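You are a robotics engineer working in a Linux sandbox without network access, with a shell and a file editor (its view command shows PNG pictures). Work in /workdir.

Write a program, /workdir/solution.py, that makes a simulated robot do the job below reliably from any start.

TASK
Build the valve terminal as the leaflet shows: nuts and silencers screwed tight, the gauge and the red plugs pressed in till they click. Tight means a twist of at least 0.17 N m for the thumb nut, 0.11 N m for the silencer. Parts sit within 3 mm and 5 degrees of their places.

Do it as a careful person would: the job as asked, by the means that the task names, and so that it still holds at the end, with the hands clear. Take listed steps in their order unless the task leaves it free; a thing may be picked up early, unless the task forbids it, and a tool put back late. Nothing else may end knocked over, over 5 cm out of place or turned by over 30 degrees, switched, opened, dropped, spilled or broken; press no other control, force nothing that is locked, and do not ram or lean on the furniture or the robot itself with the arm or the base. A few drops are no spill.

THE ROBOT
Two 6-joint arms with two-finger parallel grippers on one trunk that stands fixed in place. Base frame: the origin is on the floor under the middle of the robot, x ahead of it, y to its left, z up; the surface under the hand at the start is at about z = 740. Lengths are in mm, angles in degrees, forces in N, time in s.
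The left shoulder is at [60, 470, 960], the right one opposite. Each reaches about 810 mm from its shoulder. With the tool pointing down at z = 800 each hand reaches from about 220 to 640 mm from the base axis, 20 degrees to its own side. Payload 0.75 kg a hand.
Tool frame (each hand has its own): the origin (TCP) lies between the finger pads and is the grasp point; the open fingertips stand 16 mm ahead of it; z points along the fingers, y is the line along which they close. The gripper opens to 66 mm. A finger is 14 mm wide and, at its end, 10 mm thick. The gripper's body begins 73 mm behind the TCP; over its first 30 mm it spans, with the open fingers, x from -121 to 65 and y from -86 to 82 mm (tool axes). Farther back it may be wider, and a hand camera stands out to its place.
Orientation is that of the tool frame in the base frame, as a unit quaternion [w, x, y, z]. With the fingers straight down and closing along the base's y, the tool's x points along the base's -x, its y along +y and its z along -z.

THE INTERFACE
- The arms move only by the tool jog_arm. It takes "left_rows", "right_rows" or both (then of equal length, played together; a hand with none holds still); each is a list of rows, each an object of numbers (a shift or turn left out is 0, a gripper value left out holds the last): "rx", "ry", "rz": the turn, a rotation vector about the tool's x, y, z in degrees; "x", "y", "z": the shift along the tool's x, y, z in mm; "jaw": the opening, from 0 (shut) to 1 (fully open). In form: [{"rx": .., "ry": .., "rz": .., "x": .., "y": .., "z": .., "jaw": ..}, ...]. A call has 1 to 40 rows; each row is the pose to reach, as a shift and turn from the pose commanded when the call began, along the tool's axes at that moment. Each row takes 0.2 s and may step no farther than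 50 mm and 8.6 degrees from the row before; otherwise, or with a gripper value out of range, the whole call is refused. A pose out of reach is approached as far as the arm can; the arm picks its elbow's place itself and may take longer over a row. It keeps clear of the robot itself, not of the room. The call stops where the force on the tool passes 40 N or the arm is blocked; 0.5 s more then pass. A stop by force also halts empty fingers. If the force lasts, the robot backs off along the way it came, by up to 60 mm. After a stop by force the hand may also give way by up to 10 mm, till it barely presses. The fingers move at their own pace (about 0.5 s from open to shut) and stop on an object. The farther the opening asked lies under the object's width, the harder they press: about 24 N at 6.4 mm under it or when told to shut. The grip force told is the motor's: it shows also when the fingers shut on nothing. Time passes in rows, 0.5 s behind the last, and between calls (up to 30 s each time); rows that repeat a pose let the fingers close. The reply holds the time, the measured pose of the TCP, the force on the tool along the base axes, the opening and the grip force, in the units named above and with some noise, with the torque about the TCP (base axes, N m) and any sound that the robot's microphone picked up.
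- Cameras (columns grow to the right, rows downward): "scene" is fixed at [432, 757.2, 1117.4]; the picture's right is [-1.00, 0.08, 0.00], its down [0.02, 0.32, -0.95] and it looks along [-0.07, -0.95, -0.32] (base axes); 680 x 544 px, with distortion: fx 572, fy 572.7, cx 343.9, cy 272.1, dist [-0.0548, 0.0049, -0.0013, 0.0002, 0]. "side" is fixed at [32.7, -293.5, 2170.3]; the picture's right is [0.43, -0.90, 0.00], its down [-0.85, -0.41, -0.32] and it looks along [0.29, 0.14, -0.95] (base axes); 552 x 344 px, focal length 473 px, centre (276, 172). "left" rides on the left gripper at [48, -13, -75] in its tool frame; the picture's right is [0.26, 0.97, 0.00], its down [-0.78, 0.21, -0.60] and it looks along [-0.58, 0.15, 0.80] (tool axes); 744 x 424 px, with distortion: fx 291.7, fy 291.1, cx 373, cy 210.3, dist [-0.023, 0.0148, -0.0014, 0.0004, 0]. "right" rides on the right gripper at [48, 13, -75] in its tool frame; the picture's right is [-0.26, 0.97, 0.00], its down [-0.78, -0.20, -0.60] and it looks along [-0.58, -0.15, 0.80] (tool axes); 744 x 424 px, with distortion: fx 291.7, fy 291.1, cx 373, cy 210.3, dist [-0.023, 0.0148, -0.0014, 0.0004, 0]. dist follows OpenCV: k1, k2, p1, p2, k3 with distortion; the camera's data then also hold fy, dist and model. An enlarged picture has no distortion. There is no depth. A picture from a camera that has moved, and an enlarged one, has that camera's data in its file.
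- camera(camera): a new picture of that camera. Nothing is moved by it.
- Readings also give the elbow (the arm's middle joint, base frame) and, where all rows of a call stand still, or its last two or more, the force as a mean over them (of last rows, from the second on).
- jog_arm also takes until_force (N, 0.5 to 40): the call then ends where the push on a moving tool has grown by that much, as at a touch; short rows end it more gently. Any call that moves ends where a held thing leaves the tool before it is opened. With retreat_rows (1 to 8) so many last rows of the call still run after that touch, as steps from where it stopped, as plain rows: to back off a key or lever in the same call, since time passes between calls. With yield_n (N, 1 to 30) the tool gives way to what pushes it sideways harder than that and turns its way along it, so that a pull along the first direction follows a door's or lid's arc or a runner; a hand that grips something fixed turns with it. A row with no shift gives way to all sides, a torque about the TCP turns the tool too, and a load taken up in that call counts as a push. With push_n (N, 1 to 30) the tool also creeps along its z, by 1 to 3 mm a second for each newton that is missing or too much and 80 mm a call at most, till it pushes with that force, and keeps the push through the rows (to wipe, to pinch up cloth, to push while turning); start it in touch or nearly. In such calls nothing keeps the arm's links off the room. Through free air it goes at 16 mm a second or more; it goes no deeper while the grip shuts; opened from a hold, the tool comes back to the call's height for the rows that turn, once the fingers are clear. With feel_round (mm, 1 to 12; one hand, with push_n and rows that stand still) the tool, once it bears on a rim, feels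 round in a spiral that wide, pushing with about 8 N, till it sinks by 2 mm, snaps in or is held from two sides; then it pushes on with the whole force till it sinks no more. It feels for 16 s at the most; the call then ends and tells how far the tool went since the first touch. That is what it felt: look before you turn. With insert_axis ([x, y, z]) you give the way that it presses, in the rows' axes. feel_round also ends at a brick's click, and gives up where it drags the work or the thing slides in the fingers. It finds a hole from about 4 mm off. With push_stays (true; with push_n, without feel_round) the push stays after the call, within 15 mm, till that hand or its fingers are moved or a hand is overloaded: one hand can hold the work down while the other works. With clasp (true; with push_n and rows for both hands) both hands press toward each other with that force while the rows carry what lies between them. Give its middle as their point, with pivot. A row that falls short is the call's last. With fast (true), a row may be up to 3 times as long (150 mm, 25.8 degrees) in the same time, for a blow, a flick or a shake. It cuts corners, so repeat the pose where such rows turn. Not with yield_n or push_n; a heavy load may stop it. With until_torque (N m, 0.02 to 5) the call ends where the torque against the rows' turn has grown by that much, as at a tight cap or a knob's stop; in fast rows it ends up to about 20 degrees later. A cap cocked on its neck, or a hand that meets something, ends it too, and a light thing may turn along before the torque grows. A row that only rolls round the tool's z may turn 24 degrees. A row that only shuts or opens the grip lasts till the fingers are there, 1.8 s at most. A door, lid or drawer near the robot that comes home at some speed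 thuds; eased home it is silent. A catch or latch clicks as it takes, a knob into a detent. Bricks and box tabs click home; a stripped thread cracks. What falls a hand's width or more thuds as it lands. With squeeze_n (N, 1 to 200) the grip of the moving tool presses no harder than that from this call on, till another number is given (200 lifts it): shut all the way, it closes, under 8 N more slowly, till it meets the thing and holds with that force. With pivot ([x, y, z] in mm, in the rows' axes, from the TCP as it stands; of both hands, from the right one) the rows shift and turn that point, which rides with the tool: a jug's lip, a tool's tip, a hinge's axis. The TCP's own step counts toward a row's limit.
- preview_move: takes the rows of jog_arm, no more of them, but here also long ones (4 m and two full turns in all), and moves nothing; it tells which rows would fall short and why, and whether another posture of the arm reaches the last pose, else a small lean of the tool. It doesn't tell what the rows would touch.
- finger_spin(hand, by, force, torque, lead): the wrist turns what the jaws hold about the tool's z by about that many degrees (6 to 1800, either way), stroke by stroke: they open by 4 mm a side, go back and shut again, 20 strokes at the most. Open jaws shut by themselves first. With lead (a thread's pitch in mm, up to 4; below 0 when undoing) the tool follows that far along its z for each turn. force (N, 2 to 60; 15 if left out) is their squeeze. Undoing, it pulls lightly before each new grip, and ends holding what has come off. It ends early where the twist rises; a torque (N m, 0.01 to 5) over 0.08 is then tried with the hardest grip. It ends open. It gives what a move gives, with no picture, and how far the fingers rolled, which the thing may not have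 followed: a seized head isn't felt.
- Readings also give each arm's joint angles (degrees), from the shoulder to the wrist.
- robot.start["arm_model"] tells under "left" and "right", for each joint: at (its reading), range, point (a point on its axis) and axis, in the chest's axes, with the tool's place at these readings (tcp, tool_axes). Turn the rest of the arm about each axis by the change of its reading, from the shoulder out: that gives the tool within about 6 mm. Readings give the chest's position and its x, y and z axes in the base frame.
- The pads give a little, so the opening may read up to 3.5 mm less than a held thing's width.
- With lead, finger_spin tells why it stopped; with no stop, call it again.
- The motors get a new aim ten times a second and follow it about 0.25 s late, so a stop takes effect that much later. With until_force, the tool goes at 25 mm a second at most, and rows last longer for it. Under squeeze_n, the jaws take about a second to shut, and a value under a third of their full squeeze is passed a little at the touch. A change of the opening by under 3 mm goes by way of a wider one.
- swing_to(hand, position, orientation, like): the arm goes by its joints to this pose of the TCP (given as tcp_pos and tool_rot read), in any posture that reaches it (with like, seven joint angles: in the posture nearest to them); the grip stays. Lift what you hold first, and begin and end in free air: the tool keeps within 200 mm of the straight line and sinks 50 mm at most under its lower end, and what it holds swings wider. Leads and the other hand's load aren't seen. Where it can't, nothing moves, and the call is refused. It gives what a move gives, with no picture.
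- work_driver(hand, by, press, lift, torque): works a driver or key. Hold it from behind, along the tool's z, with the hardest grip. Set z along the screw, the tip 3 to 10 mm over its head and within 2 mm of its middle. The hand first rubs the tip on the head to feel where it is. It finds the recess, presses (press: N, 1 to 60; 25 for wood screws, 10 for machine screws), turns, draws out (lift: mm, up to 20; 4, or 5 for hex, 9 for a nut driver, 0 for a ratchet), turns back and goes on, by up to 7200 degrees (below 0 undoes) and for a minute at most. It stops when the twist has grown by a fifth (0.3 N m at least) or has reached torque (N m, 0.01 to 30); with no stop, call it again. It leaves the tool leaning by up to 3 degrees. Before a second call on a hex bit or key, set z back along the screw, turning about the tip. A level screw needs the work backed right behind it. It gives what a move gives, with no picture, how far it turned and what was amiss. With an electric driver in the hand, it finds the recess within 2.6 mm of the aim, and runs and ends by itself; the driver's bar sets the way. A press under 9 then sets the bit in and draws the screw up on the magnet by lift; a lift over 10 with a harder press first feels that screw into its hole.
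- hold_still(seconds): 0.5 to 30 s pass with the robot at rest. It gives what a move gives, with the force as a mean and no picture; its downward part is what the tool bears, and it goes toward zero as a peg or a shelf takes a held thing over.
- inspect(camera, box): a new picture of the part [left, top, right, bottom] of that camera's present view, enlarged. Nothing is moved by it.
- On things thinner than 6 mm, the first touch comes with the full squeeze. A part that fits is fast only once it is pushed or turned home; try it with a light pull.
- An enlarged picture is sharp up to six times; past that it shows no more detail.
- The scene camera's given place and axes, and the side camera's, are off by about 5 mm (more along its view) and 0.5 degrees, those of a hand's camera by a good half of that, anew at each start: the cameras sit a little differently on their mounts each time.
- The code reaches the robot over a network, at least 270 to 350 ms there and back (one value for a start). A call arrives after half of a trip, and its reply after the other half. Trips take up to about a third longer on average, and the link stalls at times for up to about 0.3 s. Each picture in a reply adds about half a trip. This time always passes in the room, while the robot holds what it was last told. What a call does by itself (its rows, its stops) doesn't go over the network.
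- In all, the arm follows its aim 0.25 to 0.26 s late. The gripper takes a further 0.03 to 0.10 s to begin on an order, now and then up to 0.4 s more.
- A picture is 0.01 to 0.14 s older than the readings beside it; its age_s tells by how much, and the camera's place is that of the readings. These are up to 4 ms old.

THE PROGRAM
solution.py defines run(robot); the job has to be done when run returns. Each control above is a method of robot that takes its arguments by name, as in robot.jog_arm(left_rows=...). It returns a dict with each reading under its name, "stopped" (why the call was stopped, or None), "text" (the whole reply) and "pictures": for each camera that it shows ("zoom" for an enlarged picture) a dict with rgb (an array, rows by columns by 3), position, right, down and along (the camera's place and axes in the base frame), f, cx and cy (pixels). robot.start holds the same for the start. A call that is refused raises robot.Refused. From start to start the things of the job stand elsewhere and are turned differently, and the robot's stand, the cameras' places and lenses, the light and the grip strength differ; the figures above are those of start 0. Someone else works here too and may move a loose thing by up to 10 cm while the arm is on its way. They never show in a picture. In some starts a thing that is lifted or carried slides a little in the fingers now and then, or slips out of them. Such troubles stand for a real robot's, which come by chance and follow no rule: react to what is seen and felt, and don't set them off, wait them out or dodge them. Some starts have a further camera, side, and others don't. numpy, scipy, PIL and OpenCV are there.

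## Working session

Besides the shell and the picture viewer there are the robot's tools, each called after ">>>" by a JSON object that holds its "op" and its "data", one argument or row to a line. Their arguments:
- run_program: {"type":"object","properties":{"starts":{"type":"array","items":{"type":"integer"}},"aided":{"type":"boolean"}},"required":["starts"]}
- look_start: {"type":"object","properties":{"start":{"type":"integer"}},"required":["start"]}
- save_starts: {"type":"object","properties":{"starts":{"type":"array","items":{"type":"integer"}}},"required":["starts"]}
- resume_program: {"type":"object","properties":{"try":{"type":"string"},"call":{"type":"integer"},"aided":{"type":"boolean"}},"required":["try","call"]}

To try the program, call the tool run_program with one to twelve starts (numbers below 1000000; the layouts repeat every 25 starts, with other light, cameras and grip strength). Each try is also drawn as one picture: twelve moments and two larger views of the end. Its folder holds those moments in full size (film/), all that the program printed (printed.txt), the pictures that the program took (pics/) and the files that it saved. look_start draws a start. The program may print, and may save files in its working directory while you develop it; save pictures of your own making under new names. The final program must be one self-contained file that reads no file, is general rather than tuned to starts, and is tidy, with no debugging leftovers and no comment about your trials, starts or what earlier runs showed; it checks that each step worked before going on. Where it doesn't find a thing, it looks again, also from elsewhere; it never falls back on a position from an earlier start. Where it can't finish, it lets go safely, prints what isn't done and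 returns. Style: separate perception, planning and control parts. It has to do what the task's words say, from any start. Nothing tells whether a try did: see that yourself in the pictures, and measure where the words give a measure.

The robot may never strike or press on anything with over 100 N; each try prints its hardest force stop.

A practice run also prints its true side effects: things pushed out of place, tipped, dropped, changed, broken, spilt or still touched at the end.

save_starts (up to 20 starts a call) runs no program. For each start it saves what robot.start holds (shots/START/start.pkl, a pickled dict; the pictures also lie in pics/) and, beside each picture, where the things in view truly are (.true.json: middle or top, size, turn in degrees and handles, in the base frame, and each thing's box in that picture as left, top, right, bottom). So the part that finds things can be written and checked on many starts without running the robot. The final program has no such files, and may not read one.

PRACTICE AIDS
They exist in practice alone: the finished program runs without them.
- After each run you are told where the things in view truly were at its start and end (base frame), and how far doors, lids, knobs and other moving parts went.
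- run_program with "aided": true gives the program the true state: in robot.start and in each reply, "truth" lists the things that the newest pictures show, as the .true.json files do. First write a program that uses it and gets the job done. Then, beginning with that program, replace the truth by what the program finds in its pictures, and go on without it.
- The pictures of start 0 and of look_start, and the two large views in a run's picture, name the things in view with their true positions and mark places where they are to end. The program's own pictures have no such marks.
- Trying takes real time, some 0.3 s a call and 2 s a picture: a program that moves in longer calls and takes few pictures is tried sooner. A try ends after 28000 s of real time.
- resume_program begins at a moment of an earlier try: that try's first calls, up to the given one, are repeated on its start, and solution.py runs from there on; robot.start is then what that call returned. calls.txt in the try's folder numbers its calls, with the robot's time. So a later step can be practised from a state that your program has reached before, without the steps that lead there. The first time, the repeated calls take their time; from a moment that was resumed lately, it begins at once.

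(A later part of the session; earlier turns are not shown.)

```bash
cd /workdir && ./mkfinal && python3 tmp/lint.py solution.py; cp solution.py final_v2.py; diff final_v1.py final_v2.py; wc solution.py
```

```text
2759 lines; longest 129
2759 129
2496c2496,2498
<         """Turns the part home; returns whether it then held the twist that counts as tight."""
---
>         """Turns the part home; returns whether it then held the twist that counts as tight.
> 
>         The clamp gives a little under a nut, so that is turned on for as much as the fingers can pass to it."""
2497a2500,2501
>         if is_tight and self.step in NUT_STEPS:
>             self._wrench(np.inf)
2499c2503
<         return is_tight
---
>         return is_tight and "crack" not in self.arm.heard
  2758  15640 135943 solution.py
```

>>> {"op": "run_program", "data": {
  "starts": [392,394,398,399,403,404,407,408,409,414]
}}

```text
start 392: the program ran to its end; ended at 2496 s after 1345 calls; force stops 0; side effects: none; picture: runs/037_start392/film.png
truly, at the start (base frame, mm): solenoid valve middle [563.0, 33.0, 763.0], turned -139.0 degrees; solenoid valve middle [502.0, -30.0, 763.0], turned -82.0 degrees; blanking block middle [556.0, 142.0, 757.0], turned -162.0 degrees; solenoid valve middle [305.0, 123.0, 763.0], turned -173.0 degrees; solenoid valve middle [506.0, 218.0, 763.0], turned 168.0 degrees; clamp bar middle [627.0, -59.0, 745.0], turned -96.0 degrees; thumb nut middle [625.0, 181.0, 749.0], turned -106.0 degrees; silencer middle [663.0, -415.0, 762.0], turned 115.0 degrees; blanking plug middle [503.0, -162.0, 754.0], turned 14.0 degrees; thumb nut middle [546.0, -148.0, 749.0], turned -81.0 degrees; silencer middle [502.0, -529.0, 762.0], turned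 72.0 degrees; blanking plug middle [667.0, -262.0, 754.0], turned -69.0 degrees; pressure gauge middle [517.0, -239.0, 757.0], turned 39.0 degrees
truly, at the end (base frame, mm): solenoid valve middle [424.0, -66.0, 799.0], turned -89.0 degrees; solenoid valve middle [424.0, -10.0, 799.0], turned -89.0 degrees; blanking block middle [424.0, -38.0, 793.0], turned -91.0 degrees; solenoid valve middle [424.0, 18.0, 799.0], turned -90.0 degrees; solenoid valve middle [424.0, -94.0, 799.0], turned -90.0 degrees; clamp bar middle [414.0, -38.0, 811.0], turned -90.0 degrees; thumb nut middle [414.0, 52.0, 825.0], turned 128.0 degrees; silencer middle [358.0, -178.0, 792.0], turned 147.0 degrees; blanking plug middle [377.0, -38.0, 791.0], turned -18.0 degrees; thumb nut middle [414.0, -128.0, 825.0], turned -12.0 degrees; silencer middle [436.0, -178.0, 792.0], turned -163.0 degrees; blanking plug middle [353.0, -38.0, 791.0], turned -49.0 degrees; pressure gauge middle [397.0, -218.0, 785.0], turned -91.0 degrees; light sensor middle [604.0, 502.0, 770.0], turned -90.0 degrees; reflector middle [659.0, 502.0, 773.0], turned -90.0 degrees
The valve terminal is built.

start 394: the program ran to its end; ended at 2365 s after 1290 calls; force stops 0; side effects: none; picture: runs/037_start394/film.png
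truly, at the start (base frame, mm): solenoid valve middle [607.0, 91.0, 763.0], turned 19.0 degrees; solenoid valve middle [454.0, 171.0, 763.0], turned 49.0 degrees; blanking block middle [439.0, 252.0, 757.0], turned 55.0 degrees; solenoid valve middle [612.0, 164.0, 763.0], turned 120.0 degrees; solenoid valve middle [358.0, 209.0, 763.0], turned 65.0 degrees; clamp bar middle [596.0, -107.0, 745.0], turned -70.0 degrees; thumb nut middle [540.0, -242.0, 749.0], turned 102.0 degrees; silencer middle [506.0, -162.0, 762.0], turned 114.0 degrees; blanking plug middle [572.0, -409.0, 754.0], turned 126.0 degrees; thumb nut middle [500.0, -57.0, 749.0], turned -99.0 degrees; silencer middle [727.0, -349.0, 762.0], turned -117.0 degrees; blanking plug middle [480.0, -480.0, 754.0], turned 178.0 degrees; pressure gauge middle [347.0, -322.0, 757.0], turned -59.0 degrees
truly, at the end (base frame, mm): solenoid valve middle [424.0, -66.0, 799.0], turned -90.0 degrees; solenoid valve middle [424.0, -10.0, 799.0], turned -89.0 degrees; blanking block middle [424.0, -38.0, 793.0], turned -88.0 degrees; solenoid valve middle [424.0, 18.0, 799.0], turned -90.0 degrees; solenoid valve middle [424.0, -94.0, 799.0], turned -89.0 degrees; clamp bar middle [413.0, -38.0, 811.0], turned -90.0 degrees; thumb nut middle [414.0, 52.0, 825.0], turned -95.0 degrees; silencer middle [436.0, -178.0, 792.0], turned -114.0 degrees; blanking plug middle [353.0, -38.0, 791.0], turned 110.0 degrees; thumb nut middle [414.0, -128.0, 825.0], turned 13.0 degrees; silencer middle [358.0, -178.0, 792.0], turned -1.0 degrees; blanking plug middle [377.0, -38.0, 791.0], turned 165.0 degrees; pressure gauge middle [397.0, -218.0, 785.0], turned -91.0 degrees; light sensor middle [604.0, 502.0, 770.0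], turned -90.0 degrees; reflector middle [659.0, 502.0, 773.0], turned -90.0 degrees
The valve terminal is built.

start 398: the program ran to its end; ended at 2383 s after 1362 calls; force stops 0; side effects: none; picture: runs/037_start398/film.png
truly, at the start (base frame, mm): solenoid valve middle [539.0, 80.0, 763.0], turned 15.0 degrees; solenoid valve middle [538.0, 247.0, 763.0], turned -163.0 degrees; blanking block middle [499.0, -16.0, 757.0], turned -3.0 degrees; solenoid valve middle [374.0, 229.0, 763.0], turned 144.0 degrees; solenoid valve middle [636.0, 209.0, 763.0], turned -93.0 degrees; clamp bar middle [604.0, -19.0, 745.0], turned -98.0 degrees; thumb nut middle [533.0, -93.0, 749.0], turned 116.0 degrees; silencer middle [590.0, -266.0, 762.0], turned 78.0 degrees; blanking plug middle [431.0, -471.0, 754.0], turned 126.0 degrees; thumb nut middle [515.0, -219.0, 749.0], turned 77.0 degrees; silencer middle [601.0, -462.0, 762.0], turned -114.0 degrees; blanking plug middle [561.0, -179.0, 754.0], turned -69.0 degrees; pressure gauge middle [347.0, -352.0, 757.0], turned 171.0 degrees; leaflet middle [797.0, -134.0, 873.0], turned -98.0 degrees
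truly, at the end (base frame, mm): solenoid valve middle [424.0, -66.0, 799.0], turned -90.0 degrees; solenoid valve middle [424.0, -10.0, 799.0], turned -90.0 degrees; blanking block middle [424.0, -38.0, 793.0], turned -90.0 degrees; solenoid valve middle [424.0, 18.0, 799.0], turned -90.0 degrees; solenoid valve middle [424.0, -94.0, 799.0], turned -89.0 degrees; clamp bar middle [413.0, -39.0, 811.0], turned -90.0 degrees; thumb nut middle [414.0, -128.0, 825.0], turned 134.0 degrees; silencer middle [358.0, -178.0, 792.0], turned 101.0 degrees; blanking plug middle [377.0, -38.0, 791.0], turned 69.0 degrees; thumb nut middle [414.0, 52.0, 825.0], turned -16.0 degrees; silencer middle [436.0, -178.0, 792.0], turned 22.0 degrees; blanking plug middle [353.0, -38.0, 791.0], turned -82.0 degrees; pressure gauge middle [397.0, -218.0, 785.0], turned -90.0 degrees; light sensor middle [604.0, 502.0, 770.0], turned -90.0 degrees; reflector middle [659.0, 502.0, 773.0], turned -90.0 degrees
The valve terminal is built.

start 399: the program ran to its end; ended at 1836 s after 794 calls; force stops 0; side effects: none; picture: runs/037_start399/film.png
truly, at the start (base frame, mm): solenoid valve middle [599.0, -69.0, 763.0], turned -126.0 degrees; solenoid valve middle [334.0, 140.0, 763.0], turned -9.0 degrees; blanking block middle [684.0, 173.0, 757.0], turned -43.0 degrees; solenoid valve middle [405.0, 165.0, 763.0], turned 42.0 degrees; solenoid valve middle [569.0, 79.0, 763.0], turned 25.0 degrees; clamp bar middle [482.0, 22.0, 745.0], turned -78.0 degrees; thumb nut middle [642.0, -347.0, 749.0], turned 179.0 degrees; silencer middle [330.0, -433.0, 762.0], turned 91.0 degrees; blanking plug middle [698.0, -416.0, 754.0], turned -95.0 degrees; thumb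 nut middle [508.0, -121.0, 749.0], turned -95.0 degrees; silencer middle [607.0, -470.0, 762.0], turned -158.0 degrees; blanking plug middle [533.0, -164.0, 754.0], turned 80.0 degrees; pressure gauge middle [524.0, -294.0, 757.0], turned -7.0 degrees
truly, at the end (base frame, mm): solenoid valve middle [424.0, -82.0, 799.0], turned -90.0 degrees; solenoid valve middle [424.0, -110.0, 799.0], turned -91.0 degrees; blanking block middle [726.0, 139.0, 757.0], turned -9.0 degrees; solenoid valve middle [424.0, -166.0, 799.0], turned -89.0 degrees; solenoid valve middle [424.0, -194.0, 799.0], turned -91.0 degrees; clamp bar middle [482.0, 22.0, 745.0], turned -78.0 degrees; thumb nut middle [642.0, -347.0, 749.0], turned 179.0 degrees; silencer middle [330.0, -433.0, 762.0], turned 91.0 degrees; blanking plug middle [698.0, -416.0, 754.0], turned -95.0 degrees; thumb nut middle [508.0, -121.0, 749.0], turned -95.0 degrees; silencer middle [607.0, -470.0, 762.0], turned -158.0 degrees; blanking plug middle [533.0, -164.0, 754.0], turned 80.0 degrees; pressure gauge middle [524.0, -294.0, 757.0], turned -7.0 degrees; light sensor middle [604.0, 402.0, 770.0], turned -90.0 degrees; reflector middle [659.0, 402.0, 773.0], turned -90.0 degrees
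Trouble with the blanking block on place 3: the blanking block can't be grasped where it lies.
Trouble with the blanking block on place 3: the blanking block can't be grasped where it lies.
Trouble with the blanking block on place 3: the blanking block can't be grasped where it lies.
Trouble with the blanking block on place 3: the blanking block can't be grasped where it lies.
Trouble with the blanking block on place 3: the blanking block can't be grasped where it lies.
Trouble with the blanking block on place 3: the blanking block can't be grasped where it lies.
Trouble with the blanking block on place 3: the blanking block can't be grasped where it lies.
Trouble with the blanking block on place 3: the blanking block can't be grasped where it lies.
Trouble with the blanking block on place 3: the blanking block can't be grasped where it lies.
Trouble with the blanking block on place 3: the blanking block can't be grasped where it lies.
Trouble with the blanking block on place 3: the blanking block can't be grasped where it lies.
Trouble with the blanking block on place 3: the blanking block can't be grasped where it lies.
Stopped: 12 attempts at the blanking block on place 3 have failed.
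Not done: the blanking block on place 3.
Not done: the clamp bar over the studs.
Not done: the thumb nut on the left stud.
Not done: the thumb nut on the right stud.
Not done: the silencer in the far exhaust.
Not done: the silencer in the near exhaust.
Not done: the gauge in its port.
Not done: the red plug in the far port of the blanked place.
Not done: the red plug in the near port of the blanked place.

start 403: the program ran to its end; ended at 2753 s after 1431 calls; force stops 0; side effects: none; picture: runs/037_start403/film.png
truly, at the start (base frame, mm): solenoid valve middle [446.0, 131.0, 763.0], turned -74.0 degrees; solenoid valve middle [506.0, -75.0, 763.0], turned 158.0 degrees; blanking block middle [645.0, 274.0, 757.0], turned 42.0 degrees; solenoid valve middle [491.0, 207.0, 763.0], turned -134.0 degrees; solenoid valve middle [372.0, 249.0, 763.0], turned -47.0 degrees; clamp bar middle [584.0, 68.0, 745.0], turned 116.0 degrees; thumb nut middle [568.0, -248.0, 749.0], turned -24.0 degrees; silencer middle [332.0, -307.0, 762.0], turned 151.0 degrees; blanking plug middle [374.0, -412.0, 754.0], turned -164.0 degrees; thumb nut middle [515.0, -208.0, 749.0], turned 102.0 degrees; silencer middle [731.0, -384.0, 762.0], turned 124.0 degrees; blanking plug middle [323.0, -80.0, 754.0], turned -92.0 degrees; pressure gauge middle [569.0, -97.0, 757.0], turned 69.0 degrees
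truly, at the end (base frame, mm): solenoid valve middle [424.0, 18.0, 799.0], turned -90.0 degrees; solenoid valve middle [424.0, -10.0, 799.0], turned -91.0 degrees; blanking block middle [424.0, -38.0, 793.0], turned -90.0 degrees; solenoid valve middle [424.0, -66.0, 799.0], turned -90.0 degrees; solenoid valve middle [424.0, -94.0, 799.0], turned -91.0 degrees; clamp bar middle [414.0, -39.0, 811.0], turned -90.0 degrees; thumb nut middle [414.0, 52.0, 825.0], turned -93.0 degrees; silencer middle [436.0, -178.0, 792.0], turned -15.0 degrees; blanking plug middle [377.0, -38.0, 791.0], turned -151.0 degrees; thumb nut middle [414.0, -128.0, 825.0], turned 134.0 degrees; silencer middle [358.0, -178.0, 792.0], turned -132.0 degrees; blanking plug middle [353.0, -38.0, 791.0], turned -58.0 degrees; pressure gauge middle [397.0, -218.0, 785.0], turned -90.0 degrees; light sensor middle [604.0, 502.0, 770.0], turned -90.0 degrees; reflector middle [659.0, 502.0, 773.0], turned -90.0 degrees
Trouble with the clamp bar over the studs: the fingers did not shut on the clamp bar as they should.
Trouble with the clamp bar over the studs: the left arm did not get where it should (stopped in row 9 (left hand): the held thing left the tool; the commanded pose is now the measured one).
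The valve terminal is built.

start 404: the program ran to its end; ended at 1881 s after 759 calls; force stops 0; side effects: none; picture: runs/037_start404/film.png
truly, at the start (base frame, mm): solenoid valve middle [543.0, 119.0, 763.0], turned -178.0 degrees; solenoid valve middle [481.0, -185.0, 763.0], turned -10.0 degrees; blanking block middle [551.0, -45.0, 757.0], turned 136.0 degrees; solenoid valve middle [397.0, 154.0, 763.0], turned -167.0 degrees; solenoid valve middle [311.0, 137.0, 763.0], turned -66.0 degrees; clamp bar middle [699.0, 171.0, 745.0], turned 172.0 degrees; thumb nut middle [489.0, 128.0, 749.0], turned -101.0 degrees; silencer middle [457.0, -293.0, 762.0], turned -43.0 degrees; blanking plug middle [532.0, -354.0, 754.0], turned 6.0 degrees; thumb nut middle [551.0, -207.0, 749.0], turned 135.0 degrees; silencer middle [573.0, -315.0, 762.0], turned -49.0 degrees; blanking plug middle [563.0, -277.0, 754.0], turned -148.0 degrees; pressure gauge middle [272.0, -395.0, 757.0], turned 120.0 degrees; leaflet middle [760.0, -136.0, 873.0], turned -100.0 degrees
truly, at the end (base frame, mm): solenoid valve middle [374.0, -66.0, 799.0], turned -90.0 degrees; solenoid valve middle [374.0, -10.0, 799.0], turned -90.0 degrees; blanking block middle [624.0, -4.0, 751.0], turned -33.0 degrees; solenoid valve middle [374.0, 18.0, 799.0], turned -90.0 degrees; solenoid valve middle [374.0, -94.0, 799.0], turned -91.0 degrees; clamp bar middle [699.0, 171.0, 745.0], turned 172.0 degrees; thumb nut middle [489.0, 128.0, 749.0], turned -101.0 degrees; silencer middle [457.0, -293.0, 762.0], turned -43.0 degrees; blanking plug middle [532.0, -354.0, 754.0], turned 6.0 degrees; thumb nut middle [551.0, -207.0, 749.0], turned 135.0 degrees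; silencer middle [573.0, -315.0, 762.0], turned -49.0 degrees; blanking plug middle [563.0, -277.0, 754.0], turned -148.0 degrees; pressure gauge middle [272.0, -395.0, 757.0], turned 120.0 degrees; light sensor middle [554.0, 502.0, 770.0], turned -90.0 degrees; reflector middle [609.0, 502.0, 773.0], turned -90.0 degrees; side guide middle [637.0, 576.0, 749.0], turned 0.0 degrees
Trouble with the blanking block on place 3: the right arm did not get where it should (stopped in row 1 (right hand): the held thing left the tool; the commanded pose is now the measured one).
Trouble with the blanking block on place 3: the fingers did not shut on the blanking block as they should.
Trouble with the blanking block on place 3: the blanking block can't be grasped where it lies.
Trouble with the blanking block on place 3: the blanking block can't be grasped where it lies.
Trouble with the blanking block on place 3: the blanking block can't be grasped where it lies.
Trouble with the blanking block on place 3: the blanking block can't be grasped where it lies.
Trouble with the blanking block on place 3: the blanking block can't be grasped where it lies.
Trouble with the blanking block on place 3: the blanking block can't be grasped where it lies.
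Trouble with the blanking block on place 3: the blanking block can't be grasped where it lies.
Trouble with the blanking block on place 3: the blanking block can't be grasped where it lies.
Trouble with the blanking block on place 3: the blanking block can't be grasped where it lies.
Trouble with the blanking block on place 3: the blanking block can't be grasped where it lies.
Stopped: 12 attempts at the blanking block on place 3 have failed.
Not done: the blanking block on place 3.
Not done: the clamp bar over the studs.
Not done: the thumb nut on the left stud.
Not done: the thumb nut on the right stud.
Not done: the silencer in the far exhaust.
Not done: the silencer in the near exhaust.
Not done: the gauge in its port.
Not done: the red plug in the far port of the blanked place.
Not done: the red plug in the near port of the blanked place.

start 407: the program ran to its end; ended at 2350 s after 1269 calls; force stops 0; side effects: none; picture: runs/037_start407/film.png
truly, at the start (base frame, mm): solenoid valve middle [676.0, 257.0, 763.0], turned -120.0 degrees; solenoid valve middle [348.0, 157.0, 763.0], turned 170.0 degrees; blanking block middle [458.0, 190.0, 757.0], turned 45.0 degrees; solenoid valve middle [448.0, 264.0, 763.0], turned -25.0 degrees; solenoid valve middle [397.0, 180.0, 763.0], turned 179.0 degrees; clamp bar middle [584.0, 91.0, 745.0], turned -47.0 degrees; thumb nut middle [317.0, 37.0, 749.0], turned -149.0 degrees; silencer middle [507.0, -80.0, 762.0], turned 109.0 degrees; blanking plug middle [387.0, -522.0, 754.0], turned 85.0 degrees; thumb nut middle [573.0, -110.0, 749.0], turned -166.0 degrees; silencer middle [400.0, -296.0, 762.0], turned -171.0 degrees; blanking plug middle [316.0, -268.0, 754.0], turned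 -150.0 degrees; pressure gauge middle [562.0, -205.0, 757.0], turned 75.0 degrees
truly, at the end (base frame, mm): solenoid valve middle [424.0, -66.0, 799.0], turned -90.0 degrees; solenoid valve middle [424.0, -10.0, 799.0], turned -89.0 degrees; blanking block middle [424.0, -38.0, 793.0], turned -92.0 degrees; solenoid valve middle [424.0, 18.0, 799.0], turned -90.0 degrees; solenoid valve middle [424.0, -94.0, 799.0], turned -90.0 degrees; clamp bar middle [413.0, -38.0, 811.0], turned -90.0 degrees; thumb nut middle [414.0, 52.0, 825.0], turned -24.0 degrees; silencer middle [358.0, -178.0, 792.0], turned 121.0 degrees; blanking plug middle [353.0, -38.0, 791.0], turned 85.0 degrees; thumb nut middle [414.0, -128.0, 825.0], turned -88.0 degrees; silencer middle [436.0, -178.0, 792.0], turned 39.0 degrees; blanking plug middle [377.0, -38.0, 791.0], turned -179.0 degrees; pressure gauge middle [397.0, -218.0, 785.0], turned -89.0 degrees; light sensor middle [604.0, 502.0, 770.0], turned -90.0 degrees; reflector middle [659.0, 502.0, 773.0], turned -90.0 degrees
The valve terminal is built.

start 408: the program ran to its end; ended at 2372 s after 1327 calls; force stops 1, the hardest at 40 N; side effects: none; picture: runs/037_start408/film.png
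truly, at the start (base frame, mm): solenoid valve middle [309.0, 215.0, 763.0], turned 6.0 degrees; solenoid valve middle [419.0, 241.0, 763.0], turned -146.0 degrees; blanking block middle [520.0, -2.0, 757.0], turned 118.0 degrees; solenoid valve middle [384.0, 148.0, 763.0], turned -108.0 degrees; solenoid valve middle [464.0, -89.0, 763.0], turned 131.0 degrees; clamp bar middle [549.0, 139.0, 745.0], turned -105.0 degrees; thumb nut middle [643.0, -462.0, 749.0], turned 110.0 degrees; silencer middle [357.0, -557.0, 762.0], turned 171.0 degrees; blanking plug middle [274.0, -474.0, 754.0], turned 30.0 degrees; thumb nut middle [456.0, -148.0, 749.0], turned -149.0 degrees; silencer middle [455.0, -319.0, 750.0], turned -86.0 degrees; blanking plug middle [541.0, -338.0, 754.0], turned 25.0 degrees; pressure gauge middle [504.0, -249.0, 757.0], turned -40.0 degrees; leaflet middle [743.0, -209.0, 873.0], turned -94.0 degrees
truly, at the end (base frame, mm): solenoid valve middle [374.0, -32.0, 799.0], turned -91.0 degrees; solenoid valve middle [374.0, -60.0, 799.0], turned -91.0 degrees; blanking block middle [374.0, -88.0, 793.0], turned -90.0 degrees; solenoid valve middle [374.0, -116.0, 799.0], turned -90.0 degrees; solenoid valve middle [374.0, -144.0, 799.0], turned -91.0 degrees; clamp bar middle [364.0, -88.0, 811.0], turned -90.0 degrees; thumb nut middle [364.0, -178.0, 825.0], turned 147.0 degrees; silencer middle [386.0, -228.0, 792.0], turned -53.0 degrees; blanking plug middle [303.0, -88.0, 791.0], turned 29.0 degrees; thumb nut middle [364.0, 2.0, 825.0], turned -122.0 degrees; silencer middle [308.0, -228.0, 792.0], turned 15.0 degrees; blanking plug middle [327.0, -88.0, 791.0], turned -21.0 degrees; pressure gauge middle [347.0, -268.0, 785.0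], turned -90.0 degrees; light sensor middle [554.0, 452.0, 770.0], turned -90.0 degrees; reflector middle [609.0, 452.0, 773.0], turned -90.0 degrees; side guide middle [637.0, 526.0, 749.0], turned 0.0 degrees
The valve terminal is built.

start 409: the program ran to its end; ended at 2219 s after 1122 calls; force stops 1, the hardest at 40 N; side effects: none; picture: runs/037_start409/film.png
truly, at the start (base frame, mm): solenoid valve middle [302.0, 107.0, 763.0], turned 133.0 degrees; solenoid valve middle [397.0, 100.0, 763.0], turned 156.0 degrees; blanking block middle [438.0, 16.0, 757.0], turned 8.0 degrees; solenoid valve middle [494.0, 176.0, 763.0], turned 30.0 degrees; solenoid valve middle [410.0, 195.0, 763.0], turned -46.0 degrees; clamp bar middle [536.0, -49.0, 745.0], turned 90.0 degrees; thumb nut middle [570.0, -417.0, 749.0], turned -6.0 degrees; silencer middle [406.0, -364.0, 762.0], turned 63.0 degrees; blanking plug middle [540.0, -215.0, 754.0], turned 172.0 degrees; thumb nut middle [491.0, -168.0, 749.0], turned 123.0 degrees; silencer middle [526.0, -267.0, 762.0], turned -13.0 degrees; blanking plug middle [494.0, -307.0, 754.0], turned -15.0 degrees; pressure gauge middle [335.0, -365.0, 757.0], turned -47.0 degrees; leaflet middle [745.0, -58.0, 873.0], turned -88.0 degrees
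truly, at the end (base frame, mm): solenoid valve middle [374.0, -116.0, 799.0], turned -90.0 degrees; solenoid valve middle [374.0, -60.0, 799.0], turned -91.0 degrees; blanking block middle [374.0, -88.0, 793.0], turned -90.0 degrees; solenoid valve middle [374.0, -32.0, 799.0], turned -90.0 degrees; solenoid valve middle [374.0, -144.0, 799.0], turned -90.0 degrees; clamp bar middle [364.0, -88.0, 811.0], turned 89.0 degrees; thumb nut middle [364.0, 2.0, 825.0], turned 20.0 degrees; silencer middle [308.0, -228.0, 792.0], turned 16.0 degrees; blanking plug middle [303.0, -88.0, 791.0], turned 169.0 degrees; thumb nut middle [364.0, -178.0, 825.0], turned 169.0 degrees; silencer middle [386.0, -228.0, 792.0], turned 128.0 degrees; blanking plug middle [327.0, -88.0, 791.0], turned -25.0 degrees; pressure gauge middle [347.0, -268.0, 785.0], turned -91.0 degrees; light sensor middle [554.0, 452.0, 770.0], turned -90.0 degrees; reflector middle [609.0, 452.0, 773.0], turned -90.0 degrees; side guide middle [637.0, 526.0, 749.0], turned 0.0 degrees
The valve terminal is built.

start 414: the program ran to its end; ended at 2346 s after 1273 calls; force stops 1, the hardest at 40 N; side effects: none; picture: runs/037_start414/film.png
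truly, at the start (base frame, mm): solenoid valve middle [450.0, 174.0, 763.0], turned -87.0 degrees; solenoid valve middle [737.0, 171.0, 763.0], turned 58.0 degrees; blanking block middle [468.0, 240.0, 757.0], turned 133.0 degrees; solenoid valve middle [376.0, 221.0, 763.0], turned -20.0 degrees; solenoid valve middle [622.0, 26.0, 763.0], turned 113.0 degrees; clamp bar middle [553.0, -52.0, 745.0], turned 94.0 degrees; thumb nut middle [577.0, 199.0, 749.0], turned -22.0 degrees; silencer middle [512.0, -274.0, 762.0], turned -114.0 degrees; blanking plug middle [366.0, -478.0, 754.0], turned 180.0 degrees; thumb nut middle [330.0, -331.0, 749.0], turned 107.0 degrees; silencer middle [344.0, -418.0, 762.0], turned 165.0 degrees; blanking plug middle [387.0, -515.0, 754.0], turned 165.0 degrees; pressure gauge middle [599.0, -272.0, 757.0], turned 35.0 degrees; leaflet middle [783.0, -169.0, 873.0], turned -88.0 degrees
truly, at the end (base frame, mm): solenoid valve middle [424.0, -66.0, 799.0], turned -90.0 degrees; solenoid valve middle [424.0, -10.0, 799.0], turned -88.0 degrees; blanking block middle [424.0, -38.0, 793.0], turned -89.0 degrees; solenoid valve middle [424.0, 18.0, 799.0], turned -89.0 degrees; solenoid valve middle [424.0, -94.0, 799.0], turned -90.0 degrees; clamp bar middle [414.0, -38.0, 811.0], turned 90.0 degrees; thumb nut middle [414.0, 52.0, 825.0], turned -168.0 degrees; silencer middle [436.0, -178.0, 792.0], turned 17.0 degrees; blanking plug middle [353.0, -38.0, 791.0], turned -167.0 degrees; thumb nut middle [414.0, -128.0, 825.0], turned -179.0 degrees; silencer middle [358.0, -178.0, 792.0], turned -175.0 degrees; blanking plug middle [377.0, -38.0, 791.0], turned 162.0 degrees; pressure gauge middle [397.0, -218.0, 785.0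], turned -91.0 degrees; light sensor middle [604.0, 502.0, 770.0], turned -90.0 degrees; reflector middle [659.0, 502.0, 773.0], turned -90.0 degrees
Trouble with the green valve on place 2: the left arm did not get where it should (stopped in row 1 (left hand): the held thing left the tool; the commanded pose is now the measured one).
Trouble with the silencer in the near exhaust: the right arm did not get where it should (stopped (right hand): the held thing left the tool; the commanded pose is now the measured one).
The valve terminal is built.
```

```bash
cd /workdir && ls src && wc -l src/* && grep -n "can't be grasped" -r src && ls runs/037_start399 runs/037_start404 && ls runs/037_start399/pics | tail -5
```

```text
00_head.txt
10_geometry.py
20_parts.py
25_robot.py
30_fit.py
35_detect.py
37_search.py
42_calibration.py
44_world.py
46_eye.py
50_plan.py
60_arm.py
70_skills.py
80_job.py
     7 src/00_head.txt
   264 src/10_geometry.py
   174 src/20_parts.py
    81 src/25_robot.py
   252 src/30_fit.py
   247 src/35_detect.py
    89 src/37_search.py
   125 src/42_calibration.py
   134 src/44_world.py
   179 src/46_eye.py
   354 src/50_plan.py
   261 src/60_arm.py
   376 src/70_skills.py
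   250 src/80_job.py
  2793 total
src/80_job.py:102:            raise NoGrasp(f"the {part.kind.name} can't be grasped where it lies")
runs/037_start399:
calls.txt
film
film.png
pics
printed.txt
solution.py

runs/037_start404:
calls.txt
film
film.png
pics
printed.txt
solution.py
849_zoom.png
852_left.json
852_left.png
853_zoom.json
853_zoom.png
```

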